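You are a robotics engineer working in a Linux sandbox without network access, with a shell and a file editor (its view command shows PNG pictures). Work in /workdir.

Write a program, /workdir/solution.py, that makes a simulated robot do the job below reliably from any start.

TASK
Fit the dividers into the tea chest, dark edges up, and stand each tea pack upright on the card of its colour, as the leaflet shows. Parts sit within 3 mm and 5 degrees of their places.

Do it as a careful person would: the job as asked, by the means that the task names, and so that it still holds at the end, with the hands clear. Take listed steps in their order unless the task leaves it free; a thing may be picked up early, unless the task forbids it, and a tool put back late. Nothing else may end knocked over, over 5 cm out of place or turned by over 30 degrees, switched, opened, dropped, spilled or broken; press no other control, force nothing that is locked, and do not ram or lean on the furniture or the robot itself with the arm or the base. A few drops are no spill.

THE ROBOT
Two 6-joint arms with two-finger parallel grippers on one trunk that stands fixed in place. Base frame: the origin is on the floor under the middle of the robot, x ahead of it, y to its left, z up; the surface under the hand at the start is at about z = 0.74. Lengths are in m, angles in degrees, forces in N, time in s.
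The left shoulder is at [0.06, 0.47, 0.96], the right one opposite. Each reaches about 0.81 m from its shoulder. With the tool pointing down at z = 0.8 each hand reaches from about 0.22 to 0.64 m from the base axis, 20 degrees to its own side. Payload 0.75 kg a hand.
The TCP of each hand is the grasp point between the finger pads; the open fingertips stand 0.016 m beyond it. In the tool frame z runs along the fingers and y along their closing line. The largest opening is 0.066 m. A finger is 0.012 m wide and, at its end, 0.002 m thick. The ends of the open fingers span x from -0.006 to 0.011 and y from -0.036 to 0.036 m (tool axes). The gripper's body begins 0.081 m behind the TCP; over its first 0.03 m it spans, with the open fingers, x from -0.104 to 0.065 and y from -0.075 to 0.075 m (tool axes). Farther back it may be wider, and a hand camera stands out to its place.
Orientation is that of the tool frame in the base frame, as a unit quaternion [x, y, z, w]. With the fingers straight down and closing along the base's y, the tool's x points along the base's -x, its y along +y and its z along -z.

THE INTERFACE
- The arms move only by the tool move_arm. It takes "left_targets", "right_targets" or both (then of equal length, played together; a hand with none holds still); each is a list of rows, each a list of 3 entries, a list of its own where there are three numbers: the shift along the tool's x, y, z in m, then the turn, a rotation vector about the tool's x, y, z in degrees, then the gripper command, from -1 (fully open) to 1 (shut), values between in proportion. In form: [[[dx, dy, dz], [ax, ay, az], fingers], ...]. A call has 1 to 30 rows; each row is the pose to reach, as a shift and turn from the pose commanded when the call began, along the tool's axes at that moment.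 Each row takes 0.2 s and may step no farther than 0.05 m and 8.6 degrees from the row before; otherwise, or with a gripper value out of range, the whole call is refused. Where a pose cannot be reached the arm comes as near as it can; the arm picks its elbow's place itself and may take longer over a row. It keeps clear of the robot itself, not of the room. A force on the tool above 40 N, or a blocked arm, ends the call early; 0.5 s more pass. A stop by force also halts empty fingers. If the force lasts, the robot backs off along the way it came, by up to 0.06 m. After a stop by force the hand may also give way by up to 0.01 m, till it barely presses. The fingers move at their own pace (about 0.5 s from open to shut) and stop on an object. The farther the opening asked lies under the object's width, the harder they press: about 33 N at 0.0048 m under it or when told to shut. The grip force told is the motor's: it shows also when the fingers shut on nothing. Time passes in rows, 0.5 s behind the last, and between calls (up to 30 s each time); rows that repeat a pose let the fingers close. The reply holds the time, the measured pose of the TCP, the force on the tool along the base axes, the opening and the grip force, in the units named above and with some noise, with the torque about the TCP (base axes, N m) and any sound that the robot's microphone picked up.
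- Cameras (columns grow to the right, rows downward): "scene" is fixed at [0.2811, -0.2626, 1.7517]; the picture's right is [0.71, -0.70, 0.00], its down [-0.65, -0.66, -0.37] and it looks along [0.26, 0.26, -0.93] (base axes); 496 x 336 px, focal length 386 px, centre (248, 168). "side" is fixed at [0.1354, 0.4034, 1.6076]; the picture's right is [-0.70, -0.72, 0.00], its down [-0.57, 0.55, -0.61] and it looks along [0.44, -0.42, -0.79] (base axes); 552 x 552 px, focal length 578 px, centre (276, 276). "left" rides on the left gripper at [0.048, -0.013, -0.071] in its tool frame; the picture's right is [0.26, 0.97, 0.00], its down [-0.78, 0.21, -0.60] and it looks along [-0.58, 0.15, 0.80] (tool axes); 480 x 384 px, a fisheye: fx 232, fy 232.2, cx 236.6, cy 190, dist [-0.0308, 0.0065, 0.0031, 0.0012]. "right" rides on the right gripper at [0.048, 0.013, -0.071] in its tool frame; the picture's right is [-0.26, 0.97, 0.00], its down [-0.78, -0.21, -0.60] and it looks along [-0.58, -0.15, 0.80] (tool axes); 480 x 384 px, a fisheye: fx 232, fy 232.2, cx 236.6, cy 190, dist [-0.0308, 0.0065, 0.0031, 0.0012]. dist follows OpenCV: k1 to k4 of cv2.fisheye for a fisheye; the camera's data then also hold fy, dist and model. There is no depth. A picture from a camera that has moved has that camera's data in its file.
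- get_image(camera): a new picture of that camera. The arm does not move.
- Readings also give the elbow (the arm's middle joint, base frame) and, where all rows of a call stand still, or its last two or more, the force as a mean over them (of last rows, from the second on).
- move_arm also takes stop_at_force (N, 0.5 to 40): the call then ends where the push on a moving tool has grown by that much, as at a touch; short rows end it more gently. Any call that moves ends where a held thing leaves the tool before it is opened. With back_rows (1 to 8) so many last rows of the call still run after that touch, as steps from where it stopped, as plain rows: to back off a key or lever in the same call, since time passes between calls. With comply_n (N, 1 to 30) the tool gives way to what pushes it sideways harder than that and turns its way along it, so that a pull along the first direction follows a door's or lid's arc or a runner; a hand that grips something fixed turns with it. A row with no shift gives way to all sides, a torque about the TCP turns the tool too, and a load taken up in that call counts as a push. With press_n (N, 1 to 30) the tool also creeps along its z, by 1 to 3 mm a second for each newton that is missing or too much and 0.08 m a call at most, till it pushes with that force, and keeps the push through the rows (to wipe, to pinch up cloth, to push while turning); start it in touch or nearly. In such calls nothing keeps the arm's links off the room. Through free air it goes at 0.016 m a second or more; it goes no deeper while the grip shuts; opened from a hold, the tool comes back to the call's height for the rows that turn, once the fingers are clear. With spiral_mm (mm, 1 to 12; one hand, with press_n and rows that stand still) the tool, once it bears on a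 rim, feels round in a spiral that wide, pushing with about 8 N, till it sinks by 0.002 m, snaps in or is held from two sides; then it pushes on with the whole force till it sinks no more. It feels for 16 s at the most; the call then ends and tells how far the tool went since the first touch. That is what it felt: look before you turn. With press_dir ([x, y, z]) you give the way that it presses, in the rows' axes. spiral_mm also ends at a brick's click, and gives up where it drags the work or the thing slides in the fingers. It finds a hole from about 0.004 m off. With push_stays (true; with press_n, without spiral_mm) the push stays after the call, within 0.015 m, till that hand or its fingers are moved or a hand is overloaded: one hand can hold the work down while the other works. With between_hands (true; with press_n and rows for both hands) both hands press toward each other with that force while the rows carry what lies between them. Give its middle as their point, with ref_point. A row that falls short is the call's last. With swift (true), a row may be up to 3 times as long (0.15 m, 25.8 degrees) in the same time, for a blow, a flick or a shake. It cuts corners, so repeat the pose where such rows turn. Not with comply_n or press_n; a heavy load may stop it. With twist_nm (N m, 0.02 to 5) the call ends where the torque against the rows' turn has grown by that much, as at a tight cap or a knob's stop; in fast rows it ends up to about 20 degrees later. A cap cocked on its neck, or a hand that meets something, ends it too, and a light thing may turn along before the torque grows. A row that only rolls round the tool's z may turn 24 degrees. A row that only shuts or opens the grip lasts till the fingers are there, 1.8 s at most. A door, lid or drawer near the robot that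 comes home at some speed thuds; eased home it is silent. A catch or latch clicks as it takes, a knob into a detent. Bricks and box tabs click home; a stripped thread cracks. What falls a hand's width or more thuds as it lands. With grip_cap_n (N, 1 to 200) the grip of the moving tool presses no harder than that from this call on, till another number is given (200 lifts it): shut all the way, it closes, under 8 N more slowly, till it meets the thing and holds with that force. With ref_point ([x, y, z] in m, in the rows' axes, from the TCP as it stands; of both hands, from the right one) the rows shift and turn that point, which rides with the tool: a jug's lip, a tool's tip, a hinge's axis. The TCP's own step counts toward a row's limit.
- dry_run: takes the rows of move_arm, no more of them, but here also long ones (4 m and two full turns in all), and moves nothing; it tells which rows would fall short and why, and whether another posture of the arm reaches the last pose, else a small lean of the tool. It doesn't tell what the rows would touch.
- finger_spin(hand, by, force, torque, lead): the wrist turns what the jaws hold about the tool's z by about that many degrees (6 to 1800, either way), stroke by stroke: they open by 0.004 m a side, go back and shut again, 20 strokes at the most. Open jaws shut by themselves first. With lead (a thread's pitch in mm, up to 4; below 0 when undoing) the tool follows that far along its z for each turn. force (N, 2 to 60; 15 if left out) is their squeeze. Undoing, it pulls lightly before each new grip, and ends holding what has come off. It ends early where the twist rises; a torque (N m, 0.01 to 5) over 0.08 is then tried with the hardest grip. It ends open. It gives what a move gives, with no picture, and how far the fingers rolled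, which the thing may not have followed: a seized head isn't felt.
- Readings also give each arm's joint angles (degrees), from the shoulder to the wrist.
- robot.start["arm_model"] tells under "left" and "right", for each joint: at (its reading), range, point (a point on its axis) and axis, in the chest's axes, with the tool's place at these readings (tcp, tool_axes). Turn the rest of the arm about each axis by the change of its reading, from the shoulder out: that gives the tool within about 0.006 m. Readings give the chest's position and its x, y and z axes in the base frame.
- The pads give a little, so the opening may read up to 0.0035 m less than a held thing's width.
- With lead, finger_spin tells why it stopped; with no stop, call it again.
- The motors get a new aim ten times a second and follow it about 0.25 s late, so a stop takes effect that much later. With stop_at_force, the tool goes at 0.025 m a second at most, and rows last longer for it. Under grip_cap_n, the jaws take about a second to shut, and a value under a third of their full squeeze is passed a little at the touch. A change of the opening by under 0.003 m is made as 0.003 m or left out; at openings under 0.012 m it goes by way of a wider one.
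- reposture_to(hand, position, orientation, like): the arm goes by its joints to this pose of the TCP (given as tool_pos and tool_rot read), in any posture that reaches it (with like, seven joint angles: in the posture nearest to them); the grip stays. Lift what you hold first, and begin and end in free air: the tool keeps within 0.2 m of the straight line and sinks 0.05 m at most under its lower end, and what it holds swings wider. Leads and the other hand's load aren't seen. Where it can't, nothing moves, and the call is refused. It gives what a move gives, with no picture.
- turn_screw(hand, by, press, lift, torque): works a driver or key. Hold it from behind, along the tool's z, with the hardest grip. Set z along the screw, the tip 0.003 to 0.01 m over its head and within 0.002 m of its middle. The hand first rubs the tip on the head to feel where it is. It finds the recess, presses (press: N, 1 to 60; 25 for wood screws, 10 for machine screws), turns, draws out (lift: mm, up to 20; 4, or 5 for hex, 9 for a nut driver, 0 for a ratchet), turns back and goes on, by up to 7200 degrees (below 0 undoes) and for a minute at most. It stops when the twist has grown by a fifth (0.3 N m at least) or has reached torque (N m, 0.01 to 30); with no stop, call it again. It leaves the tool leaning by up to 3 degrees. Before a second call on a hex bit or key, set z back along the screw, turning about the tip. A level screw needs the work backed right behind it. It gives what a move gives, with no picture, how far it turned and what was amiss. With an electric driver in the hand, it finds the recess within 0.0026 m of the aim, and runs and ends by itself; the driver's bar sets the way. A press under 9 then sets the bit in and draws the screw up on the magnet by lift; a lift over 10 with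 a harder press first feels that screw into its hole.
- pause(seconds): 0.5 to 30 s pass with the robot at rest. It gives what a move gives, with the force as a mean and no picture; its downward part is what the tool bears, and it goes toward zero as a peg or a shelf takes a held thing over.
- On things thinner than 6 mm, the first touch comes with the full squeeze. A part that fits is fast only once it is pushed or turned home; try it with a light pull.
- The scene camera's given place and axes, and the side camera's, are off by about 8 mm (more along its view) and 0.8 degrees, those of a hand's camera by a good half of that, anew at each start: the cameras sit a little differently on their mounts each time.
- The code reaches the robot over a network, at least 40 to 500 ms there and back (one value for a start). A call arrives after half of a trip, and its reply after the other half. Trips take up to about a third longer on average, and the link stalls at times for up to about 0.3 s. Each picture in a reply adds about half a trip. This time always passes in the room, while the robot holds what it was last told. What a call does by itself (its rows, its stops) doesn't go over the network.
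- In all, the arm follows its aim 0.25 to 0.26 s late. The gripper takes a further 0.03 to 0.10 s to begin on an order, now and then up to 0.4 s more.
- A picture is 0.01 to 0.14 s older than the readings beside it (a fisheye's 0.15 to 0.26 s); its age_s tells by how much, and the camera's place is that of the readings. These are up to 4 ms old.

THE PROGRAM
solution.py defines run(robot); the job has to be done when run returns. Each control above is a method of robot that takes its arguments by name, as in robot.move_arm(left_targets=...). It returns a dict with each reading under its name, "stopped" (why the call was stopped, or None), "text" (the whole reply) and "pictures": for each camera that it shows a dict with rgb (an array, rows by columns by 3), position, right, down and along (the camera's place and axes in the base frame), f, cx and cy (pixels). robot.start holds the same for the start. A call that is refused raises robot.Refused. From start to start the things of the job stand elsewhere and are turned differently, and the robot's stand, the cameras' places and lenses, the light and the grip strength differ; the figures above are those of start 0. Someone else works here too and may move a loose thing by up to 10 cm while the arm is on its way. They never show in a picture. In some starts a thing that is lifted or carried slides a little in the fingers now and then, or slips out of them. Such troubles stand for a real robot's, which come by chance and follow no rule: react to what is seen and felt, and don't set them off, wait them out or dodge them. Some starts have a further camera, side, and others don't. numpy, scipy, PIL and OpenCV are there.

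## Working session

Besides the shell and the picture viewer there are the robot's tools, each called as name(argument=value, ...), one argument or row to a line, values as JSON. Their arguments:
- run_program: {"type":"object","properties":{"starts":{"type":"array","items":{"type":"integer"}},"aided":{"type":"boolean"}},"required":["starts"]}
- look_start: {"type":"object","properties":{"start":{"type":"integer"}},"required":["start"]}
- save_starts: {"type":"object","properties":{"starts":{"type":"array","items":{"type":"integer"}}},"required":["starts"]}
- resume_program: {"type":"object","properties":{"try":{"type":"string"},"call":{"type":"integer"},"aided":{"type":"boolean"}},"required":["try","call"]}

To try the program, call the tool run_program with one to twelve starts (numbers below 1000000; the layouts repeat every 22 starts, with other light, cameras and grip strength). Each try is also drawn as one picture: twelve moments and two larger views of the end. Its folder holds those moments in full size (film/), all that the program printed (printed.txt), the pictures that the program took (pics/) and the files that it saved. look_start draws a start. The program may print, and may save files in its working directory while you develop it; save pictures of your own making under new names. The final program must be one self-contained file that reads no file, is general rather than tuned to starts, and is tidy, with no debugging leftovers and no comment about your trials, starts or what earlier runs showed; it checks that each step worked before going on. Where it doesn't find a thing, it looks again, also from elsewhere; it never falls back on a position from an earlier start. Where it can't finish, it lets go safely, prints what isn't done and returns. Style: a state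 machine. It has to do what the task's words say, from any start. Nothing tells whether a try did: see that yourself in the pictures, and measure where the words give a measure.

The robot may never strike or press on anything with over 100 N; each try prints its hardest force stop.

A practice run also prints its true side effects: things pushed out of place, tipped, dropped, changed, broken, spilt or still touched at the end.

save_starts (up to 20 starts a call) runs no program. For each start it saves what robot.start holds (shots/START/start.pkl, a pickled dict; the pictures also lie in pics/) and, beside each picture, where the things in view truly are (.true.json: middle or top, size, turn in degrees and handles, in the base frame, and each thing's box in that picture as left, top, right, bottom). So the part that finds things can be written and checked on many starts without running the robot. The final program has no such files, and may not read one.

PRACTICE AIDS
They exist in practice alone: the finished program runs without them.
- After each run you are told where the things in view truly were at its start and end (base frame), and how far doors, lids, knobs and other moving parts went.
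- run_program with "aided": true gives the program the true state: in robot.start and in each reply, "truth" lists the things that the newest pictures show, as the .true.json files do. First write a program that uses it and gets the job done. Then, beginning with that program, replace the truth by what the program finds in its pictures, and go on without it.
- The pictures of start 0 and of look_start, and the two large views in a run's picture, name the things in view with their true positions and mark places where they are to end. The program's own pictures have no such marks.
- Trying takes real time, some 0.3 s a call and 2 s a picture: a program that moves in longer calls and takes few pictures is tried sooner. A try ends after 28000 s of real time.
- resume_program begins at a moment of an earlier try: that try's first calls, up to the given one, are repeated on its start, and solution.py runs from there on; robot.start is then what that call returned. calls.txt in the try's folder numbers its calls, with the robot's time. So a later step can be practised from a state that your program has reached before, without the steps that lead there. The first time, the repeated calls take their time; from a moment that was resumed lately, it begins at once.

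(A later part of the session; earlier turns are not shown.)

```bash
cd /workdir && cat src/60_skills.py
```

```text
# ---------------------------------------------------------------- handling

CLEAR = TABLE + 0.13
NEAREST_X, WORK_X = 0.19, 0.325
SEAT_DEPTH = LINING_TOP - FLOOR
STANDING_ROOM = (0.26, 0.62, -0.46, -0.02)
# The way (x, y, z, roll) round a pack that fills the whole opening: one finger goes down first and shoves it along.
STRADDLE = ((-3, 5, 12, 12), (-3, 5, -8, 12), (-3, -2, -8, 12), (-3, -9, -8, 0), (15, -10, -22, 0))


def ease(arm, *targets):
    """The least slack of the joints at these poses; more than a few degrees is worth nothing."""
    return min(7.0, *map(arm.linkage.slack, targets))


def within_reach(arm, target):
    """The target, kept off the robot's body and shifted to or from the shoulder if the joints need some slack."""
    target = shift(max(0.0, NEAREST_X - target[0, 3])) @ target
    way = unit(arm.linkage.shoulder[:2] - target[:2, 3])
    drawn = (shift(*pull * MM * way) @ target for pull in sorted(range(248, -80, -8), key=abs))
    return next((frame for frame in drawn if arm.linkage.slack(frame) >= 4), target)


def lifted(arm, frame, height):
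    return within_reach(arm, shift(z=max(0.0, height - frame[2, 3])) @ frame)


def lift_clear(arm, height=CLEAR, pace=12.0):
    arm.move(lifted(arm, arm.frame, height), pace=pace)


def travel(arm, target, height=CLEAR, pace=40.0):
    """Go to the target, crossing the bench at this height or above and turning the way that suits the joints."""
    start, end = lifted(arm, arm.frame, height), lifted(arm, target, height)
    middle = arm.linkage.forward((arm.angles + arm.linkage.solve(end, arm.linkage.zero)) / 2)[0]
    middle[:3, 3] = (start + end)[:3, 3] / 2
    turning = [within_reach(arm, middle)] if gap(start, end)[1] > 45 else []
    arm.move(start, *turning, end, target, pace=pace)


def park(arm):
    """Take the hand out of the way to its own side, in two stages if the robot finds no way in one."""
    place = shift(0.22, arm.sign * 0.62, 1.0) @ DOWN
    try:
        arm.swing(place)
    except arm.robot.Refused:
        travel(arm, shift(0.12, -arm.sign * 0.15) @ place)
        arm.swing(place)


def hover(world, arm, thing, hold, height):
    """Go above a thing and find it from there."""
    travel(arm, within_reach(arm, offset(z=height) @ thing.frame @ hold))
    world.find(arm.look(), thing)


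def shut(arm, thing, width, force):
    arm.grip(0.0, force)
    if abs(arm.width - width) > 4.5:
        raise Setback(f"the fingers missed the {thing.name}")


def descend(world, arm, thing, hold, width, force, height):
    """Come down on a thing, looking at the height (mm) and at the bottom, and shut the fingers on it."""
    for level, tolerance in (offset(z=height), 3.0), (np.eye(4), 2.0):
        arm.settle(level @ thing.frame @ hold, tolerance - 0.7)
        world.find(arm.look(), thing)
        if arm.miss(level @ thing.frame @ hold) > 15:
            raise Setback(f"the {thing.name} has moved")
        arm.settle(level @ thing.frame @ hold, tolerance)
    if arm.miss(thing.frame @ hold) > 5:
        raise Setback(f"the fingers do not get round the {thing.name}")
    shut(arm, thing, width, force)


def grasp(world, arm, thing, hold, width, opening, force, heights):
    arm.opening = opening
    hover(world, arm, thing, hold, heights[0])
    descend(world, arm, thing, hold, width, force, heights[1])


def choose_hold(world, arm, part):
    """The best way to hold an upright part, which is the same from either end."""
    def merit(choice):
        frame, hold = choice
        targets = [offset(z=height) @ place @ hold
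                   for place in (frame, world.chest.frame @ part.seat) for height in (0, 55)]
        cramp = min(0.0, world.room(part, frame @ hold, part.OPENING) - 1)
        return ease(arm, *targets) + 2 * cramp - gap(frame, part.frame)[1] / 45

    part.frame, hold = max(product([part.frame, part.frame @ turn("z", 180)], map(part.hold, part.LEANS)), key=merit)
    return hold


def easiest_hold(arm, part, frame, depth=16.0):
    holds = (part.hold(lean, depth) for lean in part.LEANS)
    return max(holds, key=lambda hold: ease(arm, frame @ hold, offset(z=55) @ frame @ hold))


def pick(world, arm, part):
    """Take an upright part and lift it clear of its neighbours."""
    arm.opening = part.OPENING
    for _ in range(3):
        hold = choose_hold(world, arm, part)
        expected = part.frame
        hover(world, arm, part, hold, part.DEPTH + 55)
        if np.less(gap(expected, part.frame), (0.012, 12)).all():
            break
    descend(world, arm, part, hold, part.WIDTH, part.FORCE, part.DEPTH + 12)
    part.origin = part.frame
    part.ride(arm)
    arm.move(offset(z=25) @ arm.frame, within_reach(arm, offset(z=part.LIFT) @ arm.frame), pace=12.0)


def pick_flat(world, arm, divider, attempt):
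    """Take a divider that has fallen on its face, in another way at each attempt."""
    def merit(hold):
        tool = offset(z=4) @ divider.frame @ hold
        return ease(arm, tool, offset(z=45) @ tool) + 2 * min(5.0, world.room(divider, tool, opening))

    opening = DIVIDER_TOP + 9
    hold = sorted(divider.flat_holds(), key=merit, reverse=True)[2 * attempt]
    grasp(world, arm, divider, hold, DIVIDER_TOP, opening, divider.FORCE, (70, 25))
    divider.origin = divider.frame
    divider.ride(arm)
    lift_clear(arm)


def hand_over(world, left, right, divider):
    """The right hand takes, by its faces, a divider that the left one holds across its height."""
    if inverse(divider.local)[0, 3] < 0:
        divider.local = divider.local @ turn("z", 180)
    if divider.length == LONG:
        divider.seat = offset(z=FLOOR) @ turn("z", 90)
    held, hold = inverse(divider.local), easiest_hold(right, divider, world.chest.frame @ divider.seat, divider.DEPTH)
    meetings = (shift(WORK_X, 0, CLEAR + 0.1) @ turn("xyz", angles) @ turn("z", flip) for flip, *angles
                in product((0, 180), (30, 45, 60), (-20, 0, 20), range(-60, 61, 20)))
    meeting = max(meetings, key=lambda frame: min(left.linkage.slack(frame @ held), right.linkage.slack(frame @ hold)))
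    travel(left, meeting @ held, meeting[2, 3], pace=25.0)
    try:
        right.opening = divider.OPENING
        travel(right, divider.frame @ offset(z=70) @ hold)
        for height in (35, 0):
            world.find(right.look(), divider)
            right.settle(divider.frame @ offset(z=height) @ hold)
        shut(right, divider, divider.WIDTH, divider.FORCE)
        divider.ride(right)
    finally:
        free = left if divider.carrier is right else right
        free.grip(FULL_OPENING)
        free.move(free.frame @ offset(z=-70), pace=12.0)
        park(free)


def end_view(arm, face):
    """The pose from which the hand sees that end of a lying pack to which the x of its upper face points."""
    place = shift(*face[:2, 3], max(CLEAR - 0.02, face[2, 3] + 0.03)) @ turn("z", heading(face) + 180)
    tools = (place @ offset(2 * lean - 120) @ leaning(lean) for lean in (20, 5, -10))
    return max(tools, key=lambda tool: ease(arm, tool))


def find_top(world, arm, pack):
    """Tell the ends of a lying pack apart, the nearer one first: only its top bears lettering."""
    if carry(inverse(pack.frame), arm.linkage.shoulder)[2] < 0:
        pack.swap_ends()
    for _ in range(2):
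        travel(arm, within_reach(arm, end_view(arm, pack.frame @ pack.upper_face()[0])), CLEAR + 0.05)
        view = arm.look()
        world.find(view, pack)
        lettering = world.lettering(view, pack)
        print("lettering", pack.name, lettering)  # DEV
        if lettering is None or lettering < 0.11:
            pack.swap_ends()
        if lettering is not None:
            return
    raise Setback(f"the ends of the {pack.name} are hidden")


def pick_toppled(world, arm, pack, attempt):
    """Take a lying pack, if possible with the wrist tipped toward its top, in another way at each attempt."""
    def hold(grip, x=15, y=0, z=-22, roll=0):
        (lean, spin), side = grip
        pivot = offset(0, side * FULL_OPENING / 2)
        rolled = offset(x, side * y, z) @ pivot @ turn("x", -side * roll) @ inverse(pivot)
        return face @ rolled @ turn("y", lean) @ turn("z", spin) @ leaning(0)

    def merit(grip):
        tools = [pack.frame @ hold(grip, *step) for step in path]
        room = min(8.0, *(world.room(pack, tool, arm.opening) for tool in tools))
        slack, lean = ease(arm, *tools, offset(z=120) @ tools[-1]), grip[0][0]
        return (slack > 1) * (slack + 2 * room + lean / 20 - 5 * (lean <= 0))

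    arm.opening = FULL_OPENING
    find_top(world, arm, pack)
    face, width = pack.upper_face()
    tight = width > pack.OPENING
    arm.opening, path = (FULL_OPENING, STRADDLE) if tight else (pack.OPENING, [()])
    grips = [grip for grip in product(pack.TIPPED, (-1, 1) if tight else (1,)) if merit(grip) > 0]
    if not grips:
        raise Setback(f"the {pack.name} cannot be taken where it lies")
    grip = sorted(grips, key=merit, reverse=True)[attempt % len(grips)]
    print("grip", grip, merit(grip))  # DEV
    hover(world, arm, pack, hold(grip), 75)
    if tight:
        arm.settle(pack.frame @ hold(grip, *path[0]), 1.5)
        world.find(arm.look(), pack)
        arm.move(*(pack.frame @ hold(grip, *step) for step in path), pace=3.0, free=False)
        shut(arm, pack, width, 2 * pack.FORCE)  # from a lighter grip, opening would be too small a change
        pack.frame = arm.frame @ inverse(hold(grip))
    else:
        descend(world, arm, pack, hold(grip), width, pack.FORCE, 35)
    pack.origin = pack.frame
    pack.ride(arm)
    lift_clear(arm, CLEAR + 0.05)


def set_aside(world, arm, pack):
    """Stand a pack that is held sideways on a free spot; if the hold is too steep for that, lay it there handily."""
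    def free(spot):
        return np.min(world.surroundings(pack, spot).distance(patch(50, 50, 8))) > 4 * MM

    def handy(spot):
        """Whether the next hold can be taken there."""
        if upright:
            return ease(arm, *(shift(*spot[:3, 3]) @ offset(z=height) @ pack.hold(22) for height in (0, 55))) > 5
        tool, viewpoint = spot @ offset(15, 0, 12) @ turn("y", 35) @ leaning(0), end_view(arm, spot)
        return (viewpoint[0, 3] > NEAREST_X and ease(arm, tool, offset(z=55) @ tool, viewpoint) > 5
                and world.room(pack, tool, FULL_OPENING) > 6)

    def merit(spot):
        tool = spot @ attitude @ inverse(pack.local)
        room = min(20.0, world.room(pack, tool, FULL_OPENING))
        return ease(arm, tool, offset(z=120) @ tool) + room - gap(tool, arm.frame)[1] / 45

    world.find(arm.look(), pack)
    upright, (face, width) = pack.local[2, 2] < -0.2, pack.upper_face()
    attitude = np.eye(4) if upright else offset(z=PACK[:2].sum() - width) @ inverse(face)
    spots = filter(free, (shift(*point) for point in grid(STANDING_ROOM, pack.level, 0.04).reshape(-1, 3)))
    spots = filter(handy, (spot @ turn("z", yaw) for spot in spots for yaw in range(0, 360, 30)))
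    spot = max(spots, key=merit, default=None)
    if spot is None:
        raise Setback(f"there is no room to put the {pack.name} down")
    print("stand", upright, spot[:3, 3].round(2), heading(spot), merit(spot))  # DEV
    put_down(arm, pack, spot @ attitude)
    pack.astray = not upright


def put_down(arm, part, frame):
    target = frame @ inverse(part.local)
    travel(arm, within_reach(arm, offset(z=50) @ target), CLEAR + 0.05, pace=25.0)
    arm.settle(offset(z=15) @ target)
    arm.move(target, pace=4.0, free=False)
    part.ride(None)
    release(arm, arm.width + 12, 60)


def release(arm, opening, rise):
    arm.grip(opening)
    arm.rise(rise, pace=8.0)


def drag(world, arm, thing, goal):
    """Slide a thing that is held by its wall to the goal."""
    target = goal @ inverse(thing.standing()) @ arm.frame
    aim = target
    for _ in range(3):
        if np.linalg.norm((target - arm.frame)[:2, 3]) > 5 * MM:
            arm.move(aim, pace=10.0, free=False)
            aim = shift(*np.clip((target - arm.frame)[:2, 3], -0.025, 0.025)) @ aim
    thing.frame = shift(*(arm.frame - target)[:2, 3]) @ goal
    arm.relax()
    release(arm, 30.0, 70)
    world.locate(arm.look(), thing)


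def push(arm, chest, home):
    """Push the chest home with both fingertips. It runs the way that it points, so it is steered."""
    start = chest.standing()
    way = carry(inverse(home), start[:3, 3])
    bearing = np.clip(np.degrees(np.arctan2(-way[1], max(-0.9 * way[0], 0.02))), -20, 20)
    fingers = offset(-CHEST_X - 3, 0, 45)
    arm.settle(within_reach(arm, start @ offset(-10, 0, 25) @ fingers @ leaning(20)), 3)
    arm.move(within_reach(arm, start @ offset(-10) @ fingers @ leaning(20)), pace=8.0)
    path = [home @ shift(*share * way) @ turn("z", bearing) @ offset(10) @ fingers @ leaning(lean)
            for share, lean in ((0.8, 23), (0.0, 35))]
    arm.move(*(within_reach(arm, target) for target in path), pace=8.0, free=False)
    chest.frame = arm.frame @ inverse(fingers @ leaning(35))
    arm.move(offset(-10) @ arm.frame, offset(-30, 0, 80) @ arm.frame, pace=10.0, free=False)


class Fitting:
    """A part in a hand on its way into its seat; poses are the part's, measured from that seat."""

    def __init__(self, world, arm, part):
        self.world, self.arm, self.part = world, arm, part

    def tool(self, place):
        return self.world.chest.frame @ self.part.seat @ place @ inverse(self.part.local)

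    def place(self):
        return inverse(self.world.chest.frame @ self.part.seat) @ self.part.frame

    def look(self):
        if self.arm.width < self.part.WIDTH - 5:
            raise Setback(f"the {self.part.name} has slipped out")
        view = self.arm.look()
        self.world.locate_held(view, self.part)
        self.world.follow_chest(view)

    def settle(self, place, tolerance, point=(0, 0, 0)):
        self.arm.settle(self.tool(place), tolerance, carry(self.part.local, point), pace=6.0)

    def feel(self, *places, pace=2.0):
        self.arm.move(*map(self.tool, places), pace=pace, free=False)

    def stir(self, top, bottom, radius):
        """Go down in small circles, so that edges that meet slip past each other."""
        angles = np.radians(np.arange(0, 720, 45))
        self.feel(*(offset(radius * np.cos(angle), radius * np.sin(angle), height)
                    for angle, height in zip(angles, np.linspace(top, bottom, len(angles)))), offset(z=bottom))

    def let_go(self):
        self.part.carrier, self.part.local = self.world.chest, self.part.seat
        release(self.arm, self.part.RELEASE, 60)

    def take_again(self):
        arm, part = self.arm, self.part
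        hold = easiest_hold(arm, part, part.frame)
        grasp(self.world, arm, part, hold, part.WIDTH, part.RELEASE + 3, part.FORCE, (55, 22))
        part.ride(arm)


class DividerFitting(Fitting):
    """One lower corner goes into its slot first; then the divider swings down into the other."""

    ENTRY = SEAT_DEPTH - 10

    def cornered(self, x, y, z, lift, swing=0.0):
        """The near lower corner at x, y, z, the far one higher by lift and aside by swing (all in mm)."""
        half = self.part.length / 2
        pitch, yaw = np.degrees(np.arcsin(np.array([lift, swing]) / self.part.length))
        return offset(x - half, y, z) @ turn("z", yaw) @ turn("y", -pitch) @ offset(half)

    def ends(self):
        """How far the two lower corners are from their seats, in mm."""
        points = np.outer((-0.5, 0.5), (self.part.length * MM, 0, 0))
        return (carry(self.place(), points) - points) / MM

    def run(self):
        above = self.cornered(10, 0, SEAT_DEPTH + 20, 32)
        travel(self.arm, self.tool(above), CLEAR, pace=25.0)
        self.look()
        self.settle(above, 2.0)
        self.enter_near_slot()
        self.enter_far_slot()
        self.feel(offset(z=self.ENTRY - 2), offset(z=14), pace=3.0)
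        self.finish()

    def enter_near_slot(self):
        """Press the corner to the lining and sweep it across the slot; the slot's floor shows how far it reaches."""
        for sweep, leeway in (1.5, 3.3), (3.0, 4.0), (4.5, 8.0):
            self.settle(self.cornered(10, 0, self.ENTRY, 32), 1.0, (-self.part.length / 2 * MM, 0, 0))
            path = ((3, 0), (1, sweep), (0, -sweep), (0.5 - sweep, sweep / 2), (0.5 - sweep, 0))
            self.feel(*(self.cornered(x, y, self.ENTRY, 32) for x, y in path))
            self.look()
            x, y, _ = self.ends()[0]
            if x < leeway and abs(y) < 2:
                self.part.local = self.part.local @ offset(min(0.0, 2.0 - x))
                return
        raise Setback(f"the {self.part.name} does not enter its first slot")

    def enter_far_slot(self):
        for sweep in (2.0, 3.5, 5.0):
            path = ((12, 0), (8, 0), (7, sweep), (5, -sweep), (4, sweep / 2), (2, 0))
            self.feel(*(self.cornered(0.5 - sweep, 0, self.ENTRY, lift, swing) for lift, swing in path))
            self.look()
            if self.ends()[:, 2].max() < SEAT_DEPTH - 3:
                return
        raise Setback(f"the {self.part.name} does not enter its second slot")

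    def finish(self):
        """Push the divider home, stirring where it catches; the last millimetres are checked once it is let go."""
        for radius, leeway in (0.0, 2), (1.5, 5), (2.5, 8), (3.5, 11):
            height = self.ends()[:, 2].mean()
            if radius or height > 19:
                self.stir(height - 3, height - 10, max(radius, 1.5))
            if self.ends()[:, 2].mean() < 19:
                self.feel(offset(z=-4), pace=3.0)
            self.look()
            if self.ends()[:, 2].mean() < leeway:
                return self.arm.relax()
        raise Setback(f"the {self.part.name} does not go home")


class PackFitting(Fitting):
    """A pack goes straight down. It drifts a little as the fingers open, so it is aimed off by that much."""

    AIM = offset(0.7, -0.4)

    def run(self):
        above = within_reach(self.arm, self.tool(offset(-8, -8, PACK[2] + 14)))
        travel(self.arm, above, self.arm.frame[2, 3], pace=25.0)
        self.look()
        self.enter()
        self.finish()

    def enter(self):
        """Go below the rim. A pack that catches on an edge tips in the fingers, toward the side where there is room."""
        aim = np.zeros(2)
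        for _ in range(4):
            self.settle(offset(*aim, SEAT_DEPTH + 9), 1.5)
            self.look()
            self.settle(offset(*aim, SEAT_DEPTH + 7), 1.2)
            self.feel(offset(*aim, SEAT_DEPTH - 12), pace=4.0)
            if self.place()[2, 3] > (SEAT_DEPTH - 5) * MM:
                self.stir(SEAT_DEPTH - 3, SEAT_DEPTH - 12, 2.5)
            self.look()
            height, tilt = gap(self.place(), np.eye(4))
            if height / MM + tilt < SEAT_DEPTH - 5:
                return
            aim = np.clip(aim + 25 * self.place()[:2, 2], -3, 3)
        raise Setback(f"the {self.part.name} does not enter its compartment")

    def finish(self):
        """Lower the pack till it nearly stands, or till the fingers fill the gap to a neighbour."""
        height = 2.0
        if any(pack.carrier is self.world.chest and gap(pack.seat, self.part.seat)[0] < 1.1 * PITCH * MM
               for pack in self.world.packs):
            height = max(height, PACK[2] - carry(inverse(self.part.local), FINGER_WAIST)[2] / MM)
        self.feel(offset(z=height + 3), pace=5.0)
        for _ in range(3):
            self.look()
            self.settle(self.AIM @ offset(z=height), 0.8)
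            if np.linalg.norm((self.place() - self.AIM)[:2, 3]) < 1.2 * MM:
                return
```

```bash
cd /workdir && cat src/90_job.py
```

```text
# ---------------------------------------------------------------- the job

def clearance(chest, tray):
    """The gap (mm) between the chest and a tray at these poses."""
    border = carry(inverse(tray) @ chest, patch(CHEST_X + 1, CHEST_Y + 1, 0, 2))[:, :2] / MM
    beyond = abs(border) - (TRAY_X - 20, TRAY_Y - 20)
    return (np.linalg.norm(np.maximum(beyond, 0), axis=1) + np.minimum(beyond.max(1), 0)).min() - 20


class Job:
    """The state machine: each state does one step, checks it, and returns the next state."""

    TRIES = 4
    ROUND_CHEST = (-160, 20, 120, 0, 5), (-150, 180, 150, 55, 0), (-70, 70, 220, 40, 15), (-20, 120, 140, 90, 10)
    ROUND_LOST_PART = (40, 0, 190, 20, -5), (-70, -50, 180, 0, 10), (-10, 100, 180, 70, 5)

    def __init__(self, robot):
        self.robot, self.world = robot, World()
        self.left, self.right = Arm(robot, "left"), Arm(robot, "right")
        self.arm, self.part, self.sequel, self.rim = None, None, None, None
        self.homes, self.failures, self.adjustments = {}, Counter(), Counter()
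        self.agenda = [self.survey, self.bring_tray, self.bring_chest, self.fit_long_divider, self.fit_short_dividers,
                       self.return_tray, self.fit_packs, self.inspect, self.fit_packs, self.return_chest, self.finish]

    def run(self):
        state = self.agenda[0]
        while state is not None:
            try:
                state = state()
            except (Setback, self.robot.Refused) as setback:
                print(f"{state.__name__}: {setback}")
                state = self.after_setback(state)

    def step_done(self):
        self.agenda.pop(0)
        self.part = None
        return self.agenda[0]

    def after_setback(self, state):
        self.failures[state, self.part] += 1
        if state in (self.give_up, self.finish):
            return self.report
        return self.back_off if self.failures[state, self.part] < self.TRIES else self.give_up

    def use(self, arm):
        if self.arm not in (arm, None):
            lift_clear(self.arm, CLEAR + 0.06, 30.0)
            park(self.arm)
        self.arm = arm
        return arm

    def view(self, frame, x, y, z, yaw, lean):
        """Look with the hand in use from this place near the frame; y and yaw count toward that arm's side."""
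        arm = self.arm
        arm.opening = FULL_OPENING
        place = offset(x, arm.sign * y, z) @ turn("z", -arm.sign * yaw) @ leaning(lean)
        travel(arm, within_reach(arm, frame @ place))
        return arm.look()

    # ------------------------------------------------------------ getting ready

    def survey(self):
        """Find things roughly; each new attempt looks with other cameras and from other places."""
        if self.arm is None:
            park(self.left)
            park(self.right)
        self.use(None)
        attempt = self.failures[self.survey, None] + self.failures[self.calibrate, None]
        fixed = [] if attempt % 2 else ["scene", "side"][:attempt + 1]
        views = [View(self.robot.get_image(camera=camera)["pictures"][camera])
                 for camera in fixed if camera in self.robot.start["pictures"]]
        for arm, y, yaw in ((self.left, 30, 20), (self.right, 150, 0)) if attempt else ():
            self.use(arm)
            views.append(self.view(shift(np.mean(BENCH[:2]), 0, TABLE), -50, y, 420 - 20 * attempt, yaw, 0))
        self.world.survey(views)
        return self.calibrate

    def calibrate(self):
        """Measure both arms against the chest, read its cards, and look at each tray from above."""
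        world, views, sightings, overviews = self.world, [], [], []
        rough = world.chest.frame
        for arm, things in ((self.right, [*world.packs, world.tea_tray]),
                            (self.left, [world.holder, world.divider_tray])):
            travel(self.use(arm), shift(0.33, arm.sign * 0.25, 0.92) @ turn("z", -arm.sign * 60) @ DOWN)
            arm.find_mount()
            for place in self.ROUND_CHEST:
                view = self.view(world.chest.standing(), *place)
                world.locate(view, world.chest, rough=True)
                sightings.append((arm, arm.angles, inverse(arm.frame) @ world.chest.frame))
                views.append((view, world.chest.frame))
            overviews.append((arm, self.view(things[-1].standing(), -40, 0, 240, 0, 0), arm.angles - arm.bias, things))
        world.read_cards(views)
        world.chest.frame = find_biases((self.left, self.right), sightings)
        for arm, view, angles, things in overviews:
            view.place = arm.linkage.forward(angles + arm.bias)[0] @ arm.mount
            for thing in things:
                thing.frame = shift(*(world.chest.frame - rough)[:2, 3]) @ thing.frame
            for thing in things:
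                with suppress(Setback):
                    world.locate(view, thing)
                thing.frame = thing.standing()
        return self.step_done()

    def slide(self, thing, hold, width, goal):
        grasp(self.world, self.arm, thing, hold, width, width + 21, 200, (75, 28))
        drag(self.world, self.arm, thing, goal)
        if gap(thing.standing(), goal)[0] > 0.03:
            raise Setback(f"the {thing.name} did not slide all the way")

    def bring_tray(self):
        """Draw the dividers' tray closer if the long divider is out of reach."""
        world, holder, long = self.world, self.world.holder, self.world.dividers[0]
        tool = offset(z=70) @ long.frame @ long.hold(5)
        pull = (within_reach(self.left, tool) - tool)[:2, 3]
        world.divider_tray.ride(holder)
        if pull.any():
            self.rim = (world.divider_tray.local @ offset(2 - TRAY_X, 0, TRAY_FLOOR + 1)
                        @ turn("y", -8) @ turn("z", -90) @ leaning(0))
            self.homes.setdefault(holder, holder.standing())
            self.use(self.left)
            self.slide(holder, self.rim, 4.0, shift(*(pull + 0.02 * unit(pull))) @ holder.standing())
        return self.step_done()

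    def bring_chest(self):
        """Draw the chest to where both hands reach all of it."""
        world, chest = self.world, self.world.chest

        def merit(frame):
            slack = min(self.left.linkage.slack(frame @ offset(-PITCH / 2, -PITCH, 40) @ leaning(20)),
                        self.right.linkage.slack(frame @ offset(ROW, 1.5 * PITCH, 140) @ leaning(25)))
            return slack + min(0, *(clearance(frame, tray.frame) - 15 for tray in (world.tea_tray, world.divider_tray)))

        self.homes.setdefault(chest, chest.standing())
        goal = max((shift(WORK_X, y, TABLE) @ turn("z", 3) for y in np.arange(-0.08, 0.08, 0.005)), key=merit)
        arm = self.use(self.left if chest.frame[1, 3] > 0 else self.right)
        wall = (offset((WALL + LINING) / 2 - CHEST_X, arm.sign * 13, CHEST_TOP - 18)
                @ turn("y", -8) @ turn("z", -90 * arm.sign))
        hold = max((wall @ leaning(lean) for lean in (5, 15, 25, 35)),
                   key=lambda hold: ease(arm, chest.frame @ hold, goal @ hold))
        self.slide(chest, hold, WALL + LINING, goal)
        return self.step_done()

    # ------------------------------------------------------------ the parts

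    def next_of(self, parts):
        """Go on with the next of these parts; one that lies away from the chest waits till its neighbours are gone."""
        def waits(part):
            return part.lying() and gap(part.frame, self.world.chest.frame)[0] > 0.17

        self.part = min((part for part in parts if not part.checked), key=waits, default=None)
        if self.part is None:
            return self.step_done()
        if self.part.carrier is self.world.chest:
            return self.check_part
        if self.part.lying():
            return self.pick_fallen_divider if self.part in self.world.dividers else self.pick_fallen_pack
        return self.pick_part

    def fit_long_divider(self):
        return self.next_of(self.world.dividers[:1])

    def fit_short_dividers(self):
        return self.next_of(self.world.dividers[1:])

    def fit_packs(self):
        return self.next_of(self.world.packs)

    def pick_part(self):
        self.sequel = self.fit_part
        pick(self.world, self.use(self.left if self.part in self.world.dividers else self.right), self.part)
        return self.sequel

    def pick_fallen_divider(self):
        self.sequel = self.change_hands
        pick_flat(self.world, self.use(self.left), self.part, self.failures[self.pick_fallen_divider, self.part])
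        return self.sequel

    def change_hands(self):
        hand_over(self.world, self.left, self.right, self.part)
        self.arm, self.sequel = self.right, self.fit_part
        return self.sequel

    def pick_fallen_pack(self):
        self.sequel = self.stand_pack_up
        pick_toppled(self.world, self.use(self.right), self.part, self.failures[self.pick_fallen_pack, self.part])
        return self.sequel

    def stand_pack_up(self):
        set_aside(self.world, self.arm, self.part)
        if self.part.lying():
            raise Setback(f"the {self.part.name} needs another hold to be stood up")
        return self.pick_part

    def fit_part(self):
        fitting = (DividerFitting if self.part in self.world.dividers else PackFitting)(self.world, self.arm, self.part)
        fitting.run()
        fitting.let_go()
        return self.check_part

    def check_part(self):
        part, arm = self.part, self.arm
        arm.opening = FULL_OPENING
        hover(self.world, arm, part, easiest_hold(arm, part, part.frame), 55)
        if part.error() > (part.TOLERANCE if self.adjustments[part] < 3 else 3.0):
            return self.adjust_part
        part.checked = True
        if part in self.world.dividers:
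            part.local = part.seat
        return self.agenda[0]

    def adjust_part(self):
        """Take a part that is in the chest by its top, and centre it or push it home."""
        world, arm, part = self.world, self.arm, self.part
        self.adjustments[part] += 1
        self.sequel = self.fit_part
        if self.adjustments[part] > 6:
            raise Setback(f"the {part.name} stays {part.error():.1f} mm off")
        fitting = (DividerFitting if part in world.dividers else PackFitting)(world, arm, part)
        fitting.take_again()
        fitting.finish()
        fitting.let_go()
        return self.check_part

    def inspect(self):
        """Have the packs checked once more, as one may have been nudged while its neighbour went in."""
        for pack in self.world.packs:
            pack.checked = False
        return self.step_done()

    # ------------------------------------------------------------ setbacks

    def holding(self):
        return self.part is not None and self.part.carrier is self.arm and self.arm.width > self.part.WIDTH - 5

    def back_off(self):
        """Get the hand clear, and pick the job up where it stands."""
        arm, part = self.arm, self.part
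        if arm is None:
            return self.agenda[0]
        arm.relax()
        if self.holding():
            lift_clear(arm, TABLE + (part.size[2] + 85) * MM)
            return self.sequel
        if part is not None and part.carrier is arm:
            part.ride(None)
        arm.grip(max(arm.opening, arm.width + 8))
        lift_clear(arm)
        return self.agenda[0] if part is None else self.seek_part

    def seek_part(self):
        """Look for the part from three sides; each new attempt looks from another height and farther around."""
        attempt = self.failures[self.seek_part, self.part]
        spot = shift(*self.part.frame[:2, 3], TABLE + (0.0, -0.05, 0.04, 0.1)[attempt])
        views = [self.view(spot, *place) for place in self.ROUND_LOST_PART]
        self.world.seek(views, self.part, 0.1 + 0.06 * attempt)
        return self.agenda[0]

    def give_up(self):
        """Put down what is held and go on to tidying up."""
        arm, held, self.part = self.arm, self.holding() and self.part, None
        self.agenda = [step for step in self.agenda[1:] if step in (self.return_tray, self.return_chest, self.finish)]
        if held:
            beside = (self.world.chest.standing() @ offset(15 - CHEST_X, arm.sign * 2 * CHEST_Y)
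                      @ turn("z", -90 * arm.sign))
            with suppress(Setback):
                put_down(arm, held, held.origin if ease(arm, held.origin @ inverse(held.local)) > 0 else beside)
        if arm is not None:
            arm.grip(max(arm.opening, arm.width + 8))
            lift_clear(arm)
        return self.agenda[0]

    # ------------------------------------------------------------ tidying up

    def return_tray(self):
        holder = self.world.holder
        if holder in self.homes:
            self.use(self.left)
            self.slide(holder, self.rim, 4.0, self.homes[holder])
            del self.homes[holder]
        return self.step_done()

    def return_chest(self):
        chest = self.world.chest
        if chest in self.homes:
            self.use(self.left if self.homes[chest][1, 3] > -0.01 else self.right)
            self.world.locate(self.view(chest.standing(), -CHEST_X - 20, 0, 140, 0, 15), chest)
            if np.less(gap(chest.standing(), self.homes[chest]), (0.035, 27)).all():
                del self.homes[chest]
            elif self.adjustments[chest] < 3:
                return self.push_chest
        return self.step_done()

    def push_chest(self):
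        chest = self.world.chest
        self.adjustments[chest] += 1
        push(self.arm, chest, self.homes[chest])
        return self.return_chest

    def finish(self):
        self.use(None)
        return self.report

    def report(self):
        for part in self.world.dividers + self.world.packs:
            if not part.checked:
                print(f"Not done: the {part.name} is not in its place.")
        for thing in self.homes:
            print(f"Not done: the {thing.name} is not back where it stood.")


def run(robot):
    Job(robot).run()
```

```bash
cd /workdir && cat src/20_vision.py
```

```text
# ---------------------------------------------------------------- pictures

TABLE = 0.74
BENCH = (0.20, 0.80, -0.58, 0.58)
HUES = {"red": (0, 9), "orange": (24, 8), "yellow": (50, 11), "green": (125, 35),
        "blue": (218, 22), "purple": (283, 25)}


def ramp(value, low, high):
    return np.clip((value - low) / (high - low), 0.0, 1.0)


def likeness(rgb, colour, faded=False):
    """How much white-balanced pixels look like the named colour, from 0 to 1; faded allows for glare and shade."""
    hsv = cv2.cvtColor(np.ascontiguousarray(rgb, np.float32), cv2.COLOR_RGB2HSV)
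    hue, saturation, value = hsv[..., 0], hsv[..., 1], hsv[..., 2]
    if colour == "white":
        return ramp(saturation, 0.28, 0.18) * ramp(value, 170, 225)
    if colour == "black":
        return ramp(saturation * value, 24, 12) * ramp(value, 125, 95)
    if colour == "table":
        return ramp(saturation, 0.2, 0.12) * ramp(value, 60, 100)
    if colour == "wood":
        return ramp(abs(hue - 36), 11, 7) * ramp(saturation, 0.28, 0.37) * ramp(value, 30, 60)
    if colour == "brown":
        return ramp(abs(wrapped(hue - 20)), 28, 20) * ramp(saturation, 0.1, 0.2)
    if colour == "cool":
        return ramp(abs(hue - 200), 115, 100) * ramp(saturation, 0.25, 0.4) * ramp(value, 40, 70)
    middle, spread = HUES[colour]
    least = {"red": 0.4, "orange": 0.4, "yellow": 0.22 - 0.17 * ramp(value, 240, 252)}.get(colour, 0.22)
    if faded:
        least, spread, value = least * (0.9 - 0.6 * ramp(value, 160, 220)), 1.2 * spread, 3 * value
    return (ramp(abs(wrapped(hue - middle)), 1.5 * spread, 0.8 * spread)
            * ramp(saturation, least, least + 0.12) * ramp(saturation * value, 15, 35))


class View:
    """One picture with its lens, its place, and the part of it that is free of the fingers."""

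    def __init__(self, picture, place=None, balance=None):
        self.rgb = cv2.GaussianBlur(picture["rgb"].astype(np.float32), (0, 0), 0.6)
        self.focal = np.array([picture["f"], picture.get("fy", picture["f"])])
        self.centre = np.array([picture["cx"], picture["cy"]])
        self.distortion = picture.get("dist")
        self.place = self.told_place(picture) if place is None else place
        self.free = np.zeros(self.rgb.shape[:2], np.uint8)
        self.free[2:-2, 2:-2] = 1
        if self.distortion is not None:
            rows, columns = np.indices(self.free.shape)
            self.free[np.hypot(columns - self.centre[0], rows - self.centre[1]) > 234] = 0
        self.balance = self.table_balance() if balance is None else balance
        self.rgb *= 1 + (self.balance - 1) * ramp(self.rgb[..., 1:2], 254, 235)

    @staticmethod
    def told_place(picture):
        return pose(orthonormal([picture["right"], picture["down"], picture["along"]]), picture["position"])

    def pixels(self, points, frame=np.eye(4)):
        """Where points, given in frame, lie in the picture."""
        seen = carry(inverse(self.place) @ frame, points)
        if self.distortion is None:
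            return seen[..., :2] / seen[..., 2:] * self.focal + self.centre
        radius = np.hypot(seen[..., :1], seen[..., 1:2]) + 1e-12
        angle = np.minimum(np.arctan2(radius, seen[..., 2:]), 1.7)
        stretch = np.polyval([*self.distortion[::-1], 1.0], angle ** 2)
        return seen[..., :2] * (angle * stretch / radius) * self.focal + self.centre

    @staticmethod
    def sample(image, pixels):
        return cv2.remap(image, pixels.astype(np.float32), None, cv2.INTER_LINEAR)

    def table_balance(self):
        """Gains that turn the table, which is the largest light area, to a neutral and light grey."""
        pixels = self.pixels(grid((0.21, 0.6, -0.5, 0.5), TABLE, 5 * MM))
        colours = self.sample(self.rgb, pixels)[self.sample(self.free, pixels) > 0]
        colours = colours[(colours[:, 1] > 0.75 * np.percentile(colours[:, 1], 80)) & (colours.max(1) < 252)] + 0.1
        if len(colours) < 20:
            return np.ones(3, np.float32)
        return np.median(colours.mean(1, keepdims=True) / colours, axis=0) * max(1.0, 160 / np.median(colours.mean(1)))

    def cover(self, corners, frame, margin=3):
        """Rule out the pixels of a convex body."""
        corners = np.asarray(corners, float)
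        share = np.linspace(0, 1, 9)[:, None, None, None]
        points = (corners[:, None] * share + corners[None] * (1 - share)).reshape(-1, 3)
        outline = cv2.convexHull(np.round(self.pixels(points, frame)).astype(np.int32))
        cv2.fillConvexPoly(self.free, outline, 0)
        cv2.polylines(self.free, [outline], True, 0, 2 * margin)


def grid(area, height, step):
    x, y = np.meshgrid(np.arange(area[0] + step / 2, area[1], step),
                       np.arange(area[2] + step / 2, area[3], step), indexing="ij")
    return np.stack([x, y, np.full_like(x, height)], axis=-1)


def around(point, reach):
    return point[0] - reach, point[0] + reach, point[1] - reach, point[1] + reach


def search(view, layers, level, area, headings):
    """Slide a pattern of coloured layers (colour, weight, points) over an area.

    Returns the best pose and its score; a perfect match scores the sum of the positive weights.
    """
    step = 3 * MM
    half = int(max(np.linalg.norm(points[:, :2], axis=1).max() for *_, points in layers) / step) + 2
    wide = np.add(area, np.array([-1, 1, -1, 1]) * half * step)
    maps = []
    for colour, weight, points in layers:
        cells = grid(wide, level + points[0, 2], step)
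        pixels = view.pixels(cells)
        seen = view.sample(likeness(view.rgb, colour), pixels)
        seen = cv2.morphologyEx(seen, cv2.MORPH_CLOSE, np.ones((3, 3)))
        maps.append(weight * np.where(view.sample(view.free, pixels) > 0, seen, 0.4).astype(np.float32))
    best = None, -np.inf
    for angle in headings:
        total = 0.0
        for (*_, points), values in zip(layers, maps):
            kernel = np.zeros((2 * half + 1, 2 * half + 1), np.float32)
            spots = np.round(carry(turn("z", angle), points)[:, :2] / step).astype(int) + half
            np.add.at(kernel, tuple(spots.T), 1.0 / len(spots))
            total = total + cv2.filter2D(values, -1, kernel)[half:-half, half:-half]
        row, column = np.unravel_index(total.argmax(), total.shape)
        if total[row, column] > best[1]:
            best = shift(*cells[row + half, column + half, :2], level) @ turn("z", angle), total[row, column]
    return best


# ---------------------------------------------------------------- fitting outlines

class Shape:
    """Edges to look for, and the boxes that can hide them. Measures are given in mm."""

    def __init__(self):
        self.points, self.along, self.inward = np.zeros((3, 0, 3))
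        self.kinds = np.zeros(0, object)
        self.boxes = []

    def line(self, start, end, inward, kind, spacing=4.0):
        start, end = np.array(start, float), np.array(end, float)
        count = max(2, int(np.linalg.norm(end - start) / spacing + 0.123))
        points = start + (end - start) * ((np.arange(count) + 0.7) / (count + 0.4))[:, None]
        self.points = np.vstack([self.points, points * MM])
        self.along = np.vstack([self.along, np.tile(unit(end - start), (count, 1))])
        self.inward = np.vstack([self.inward, np.tile(unit(np.array(inward, float)), (count, 1))])
        self.kinds = np.append(self.kinds, [kind] * count)

    def rectangle(self, x0, x1, y0, y1, z, kind, sides="xXyY", spacing=4.0):
        lines = {"x": ((x0, y0, z), (x0, y1, z), (x1 - x0, 0, 0)), "X": ((x1, y0, z), (x1, y1, z), (x0 - x1, 0, 0)),
                 "y": ((x0, y0, z), (x1, y0, z), (0, y1 - y0, 0)), "Y": ((x0, y1, z), (x1, y1, z), (0, y0 - y1, 0))}
        for side in sides:
            self.line(*lines[side], kind, spacing)

    def box(self, corner, opposite, eye=None, outline=None, crease=None, spacing=4.0):
        """A solid box; with eye, also its outline and its inner creases as seen from there."""
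        low, high = np.minimum(corner, opposite) * 1.0, np.maximum(corner, opposite) * 1.0
        self.boxes.append((np.eye(4), low * MM, high * MM))
        if eye is None:
            return
        for axis in range(3):
            across = [(axis + 1) % 3, (axis + 2) % 3]
            for signs in np.array([(-1, -1), (-1, 1), (1, -1), (1, 1)]):
                start, end, inward = low.copy(), high.copy(), np.zeros(3)
                start[across] = end[across] = np.where(signs > 0, high[across], low[across])
                inward[across] = -signs
                facing = unit(eye / MM - (start + end) / 2)[across] * signs
                if facing.min() < 0 < facing.max() and outline:
                    self.line(start, end, inward, outline, spacing)
                elif facing.min() > 0.06 and crease:
                    self.line(start, end, inward, crease, spacing)

    def add(self, other, frame, edges=True):
        self.boxes += [(frame @ inner, low, high) for inner, low, high in other.boxes]
        if edges:
            self.points = np.vstack([self.points, carry(frame, other.points)])
            self.along = np.vstack([self.along, other.along @ frame[:3, :3].T])
            self.inward = np.vstack([self.inward, other.inward @ frame[:3, :3].T])
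            self.kinds = np.append(self.kinds, other.kinds)
        return self

    def distance(self, points):
        """Roughly how far each point is from the boxes; inside, it is below zero."""
        least = np.inf
        for frame, low, high in self.boxes:
            local = carry(inverse(frame), points)
            least = np.minimum(least, np.maximum(low - local, local - high).max(-1))
        return least

    def visible(self, eye):
        shown = np.ones(len(self.points), bool)
        for frame, low, high in self.boxes:
            origin = carry(inverse(frame), eye)
            rays = carry(inverse(frame), self.points) - origin + 1e-12
            first, second = (low + 0.1 * MM - origin) / rays, (high - 0.1 * MM - origin) / rays
            enter, leave = np.minimum(first, second).max(1), np.maximum(first, second).min(1)
            shown &= ~((enter < leave) & (enter < 1) & (leave > 0))
        return shown


def plausible(kind, inner, outer):
    """How well the colours on the two sides of a step suit this kind of edge, from 0 to 1."""
    lighter = np.log((inner.max(-1) + 15) / (outer.max(-1) + 15))
    if kind == "light":
        return ramp(lighter, 0.0, 0.12)
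    if kind == "dark":
        return ramp(-lighter, 0.0, 0.12)
    if kind == "finger":
        return ramp(-lighter, 0.1, 0.4) * ramp(inner.max(-1), 130, 90) * ramp(outer.max(-1), 50, 90)
    if kind in ("strip", "strip end"):
        outside = ramp((outer - inner) @ np.array([0.5, 0.5, -0.8]), 2, 10)
        if kind == "strip end":
            outside = np.maximum(outside, likeness(outer, "cool"))
        return outside * (1 - 0.7 * likeness(inner, "wood")) * (1 - likeness(inner, "cool"))
    if kind == "far strip":
        return likeness(inner, "brown") * ramp((inner - outer)[..., 0], 4, 14)
    if kind == "wood":
        return 0.35 + 0.65 * likeness(inner, "wood")
    if kind == "card":
        return np.maximum(ramp(lighter, 0.0, 0.12), likeness(outer, "brown") - 0.7 * likeness(inner, "brown"))
    if kind == "tray":
        return likeness(inner, "brown") * likeness(outer, "table")
    colour, *crease = kind.split()
    if colour == "white":
        inside, outside = (ramp(np.ptp(rgb, axis=-1) / (rgb.max(-1) + 1), 0.42, 0.3) * ramp(rgb.max(-1), 55, 85)
                           for rgb in (inner, outer))
        return inside * (outside if crease else 0.6 + 0.4 * ramp(lighter, 0.0, 0.12))
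    inside, outside = (np.maximum(likeness(rgb, colour), 0.7 * likeness(rgb, colour, faded=True))
                       for rgb in (inner, outer))
    return np.maximum(inside * (outside if crease else 1 - 0.5 * outside), 0.28)


class Steps:
    """The colour steps that lie across a shape's edges in a picture, near where a pose puts them."""

    PITCH = 0.5

    def __init__(self, view, shape, frame, root, least_reach):
        shown = shape.visible(carry(inverse(frame), view.place[:3, 3]))
        shown &= view.sample(view.free, view.pixels(shape.points, frame)[None])[0] > 0
        self.count = int(shown.sum())
        if self.count < 8:
            return
        self.points, self.kinds = shape.points[shown], shape.kinds[shown]
        self.spots = view.pixels(self.points, frame)
        slope = np.stack([view.pixels(self.points + 1e-5 * axis, frame) - self.spots for axis in np.eye(3)], 1) / 1e-5
        tangent = unit(np.einsum("ni,nij->nj", shape.along[shown], slope))
        normal = tangent[:, ::-1] * (-1, 1)
        self.normal = normal * np.sign(np.einsum("ni,nij,nj->n", shape.inward[shown], slope, normal))[:, None]
        push = np.einsum("nij,nj->ni", slope, self.normal)
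        self.effect = np.hstack([push, np.cross(self.points, push)]) @ root
        self.spread = np.linalg.norm(self.effect, axis=1)
        self.reach = int(np.clip(3 * np.percentile(self.spread, 90), 5, 60)) if least_reach is None else least_reach
        offsets = np.arange(-self.reach - 2, self.reach + 2.1, self.PITCH)
        track = self.spots[:, None] + offsets[:, None] * self.normal[:, None]
        colours = sum(view.sample(view.rgb, track + side * tangent[:, None]) for side in (-1, 0, 1)) / 3
        free = view.sample(view.free, track) > 0
        change = np.linalg.norm(colours[:, 4:] - colours[:, :-4] + colours[:, 3:-1] - colours[:, 1:-3], axis=-1)
        before, here, after = change[:, 1:-3], change[:, 2:-2], change[:, 3:-1]
        self.offsets = offsets[4:-4] + self.PITCH * np.clip(
            0.5 * (before - after) / np.minimum(before - 2 * here + after, -1e-6), -0.5, 0.5)
        contrast = here * np.clip(70 / (colours[:, 4:-4].max(-1) + 1), 1, 2)
        self.weights = ramp(contrast, 6, 40) ** 0.5 * ((here > before) & (here >= after) & free[:, 8:] & free[:, :-8])
        for kind in set(self.kinds):
            rows = self.kinds == kind
            sides = colours[rows, 7:-1], colours[rows, 1:-7]
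            suits = plausible(kind, *sides)
            if kind == "far strip":  # blur can merge a divider's dark strip with the 1 mm of wood around it
                sharp = plausible("strip", *sides)
                self.offsets[rows] += (suits >= sharp) * (shape.inward[shown] * push).sum(1)[rows, None] * MM
                suits = np.maximum(suits, sharp)
            self.weights[rows] *= suits

    def best_guess(self):
        """The change of pose, in units of its doubt, that explains the most steps."""
        random = np.random.default_rng(0)
        leaders, scale = np.zeros((1, 6)), 1.2
        for draws in (4000, 2000, 1500, 1000, 1000):
            width = max(0.8, 0.25 * scale * np.median(self.spread)) / self.PITCH
            span = np.arange(-int(2 * width), int(2 * width) + 1)
            table = grey_dilation(self.weights, structure=-(span[None] / (2 * width)) ** 2, mode="constant")
            table[:, [0, -1]] = 0
            guesses = leaders[random.integers(len(leaders), size=draws)] + scale * random.normal(size=(draws, 6))
            guesses = np.vstack([leaders, guesses])
            cells = np.round((guesses @ self.effect.T + self.reach) / self.PITCH).astype(int)
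            score = table[np.arange(self.count), np.clip(cells, 0, table.shape[1] - 1)].mean(1)
            leaders = guesses[np.argsort(0.003 * (guesses ** 2).sum(1) - score)[:30]]
            scale *= 0.45
        return leaders[0]

    def nearest(self, width):
        """For each point the offset of the likeliest step close by, and the trust in it."""
        trust = self.weights / (1 + (self.offsets / width) ** 2) ** 2
        choice = np.arange(self.count), trust.argmax(1)
        return self.offsets[choice], trust[choice]


class Fit:
    """A shape's pose in a picture: frame, its covariance, and the share of the edges that were found."""

    def __init__(self, view, outline, frame, covariance):
        self.frame, self.covariance, self.quality, self.count, self.found = frame, covariance, 0.0, 0, 0
        root = np.linalg.cholesky(covariance + 1e-12 * np.eye(6))
        change = np.zeros(6)
        for share, width in ((1, None), (0.3, None), (1, 3.0), (1, 2.0), (1, 1.5), (1, 1.2), (1, 1.2)):
            if width is None or width > 2:
                shape = outline(carry(inverse(self.frame), view.place[:3, 3]))
            steps = Steps(view, shape, self.frame, share * root, width and 4)
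            if steps.count < 8:
                return
            if width is None:
                change = change + share * steps.best_guess()
            else:
                offsets, trust = steps.nearest(width)
                information = steps.effect.T @ (steps.effect * trust[:, None]) + np.eye(6)
                change = change + np.linalg.solve(information, steps.effect.T @ (offsets * trust) - change)
            self.frame = frame @ from_vector(root @ change)
        self.covariance = root @ np.linalg.inv(information) @ root.T
        self.count, self.found = steps.count, (trust > 0.2).sum()
        self.quality = self.found / np.hypot(self.count, 50)
        self.steps = steps  # DEV
```

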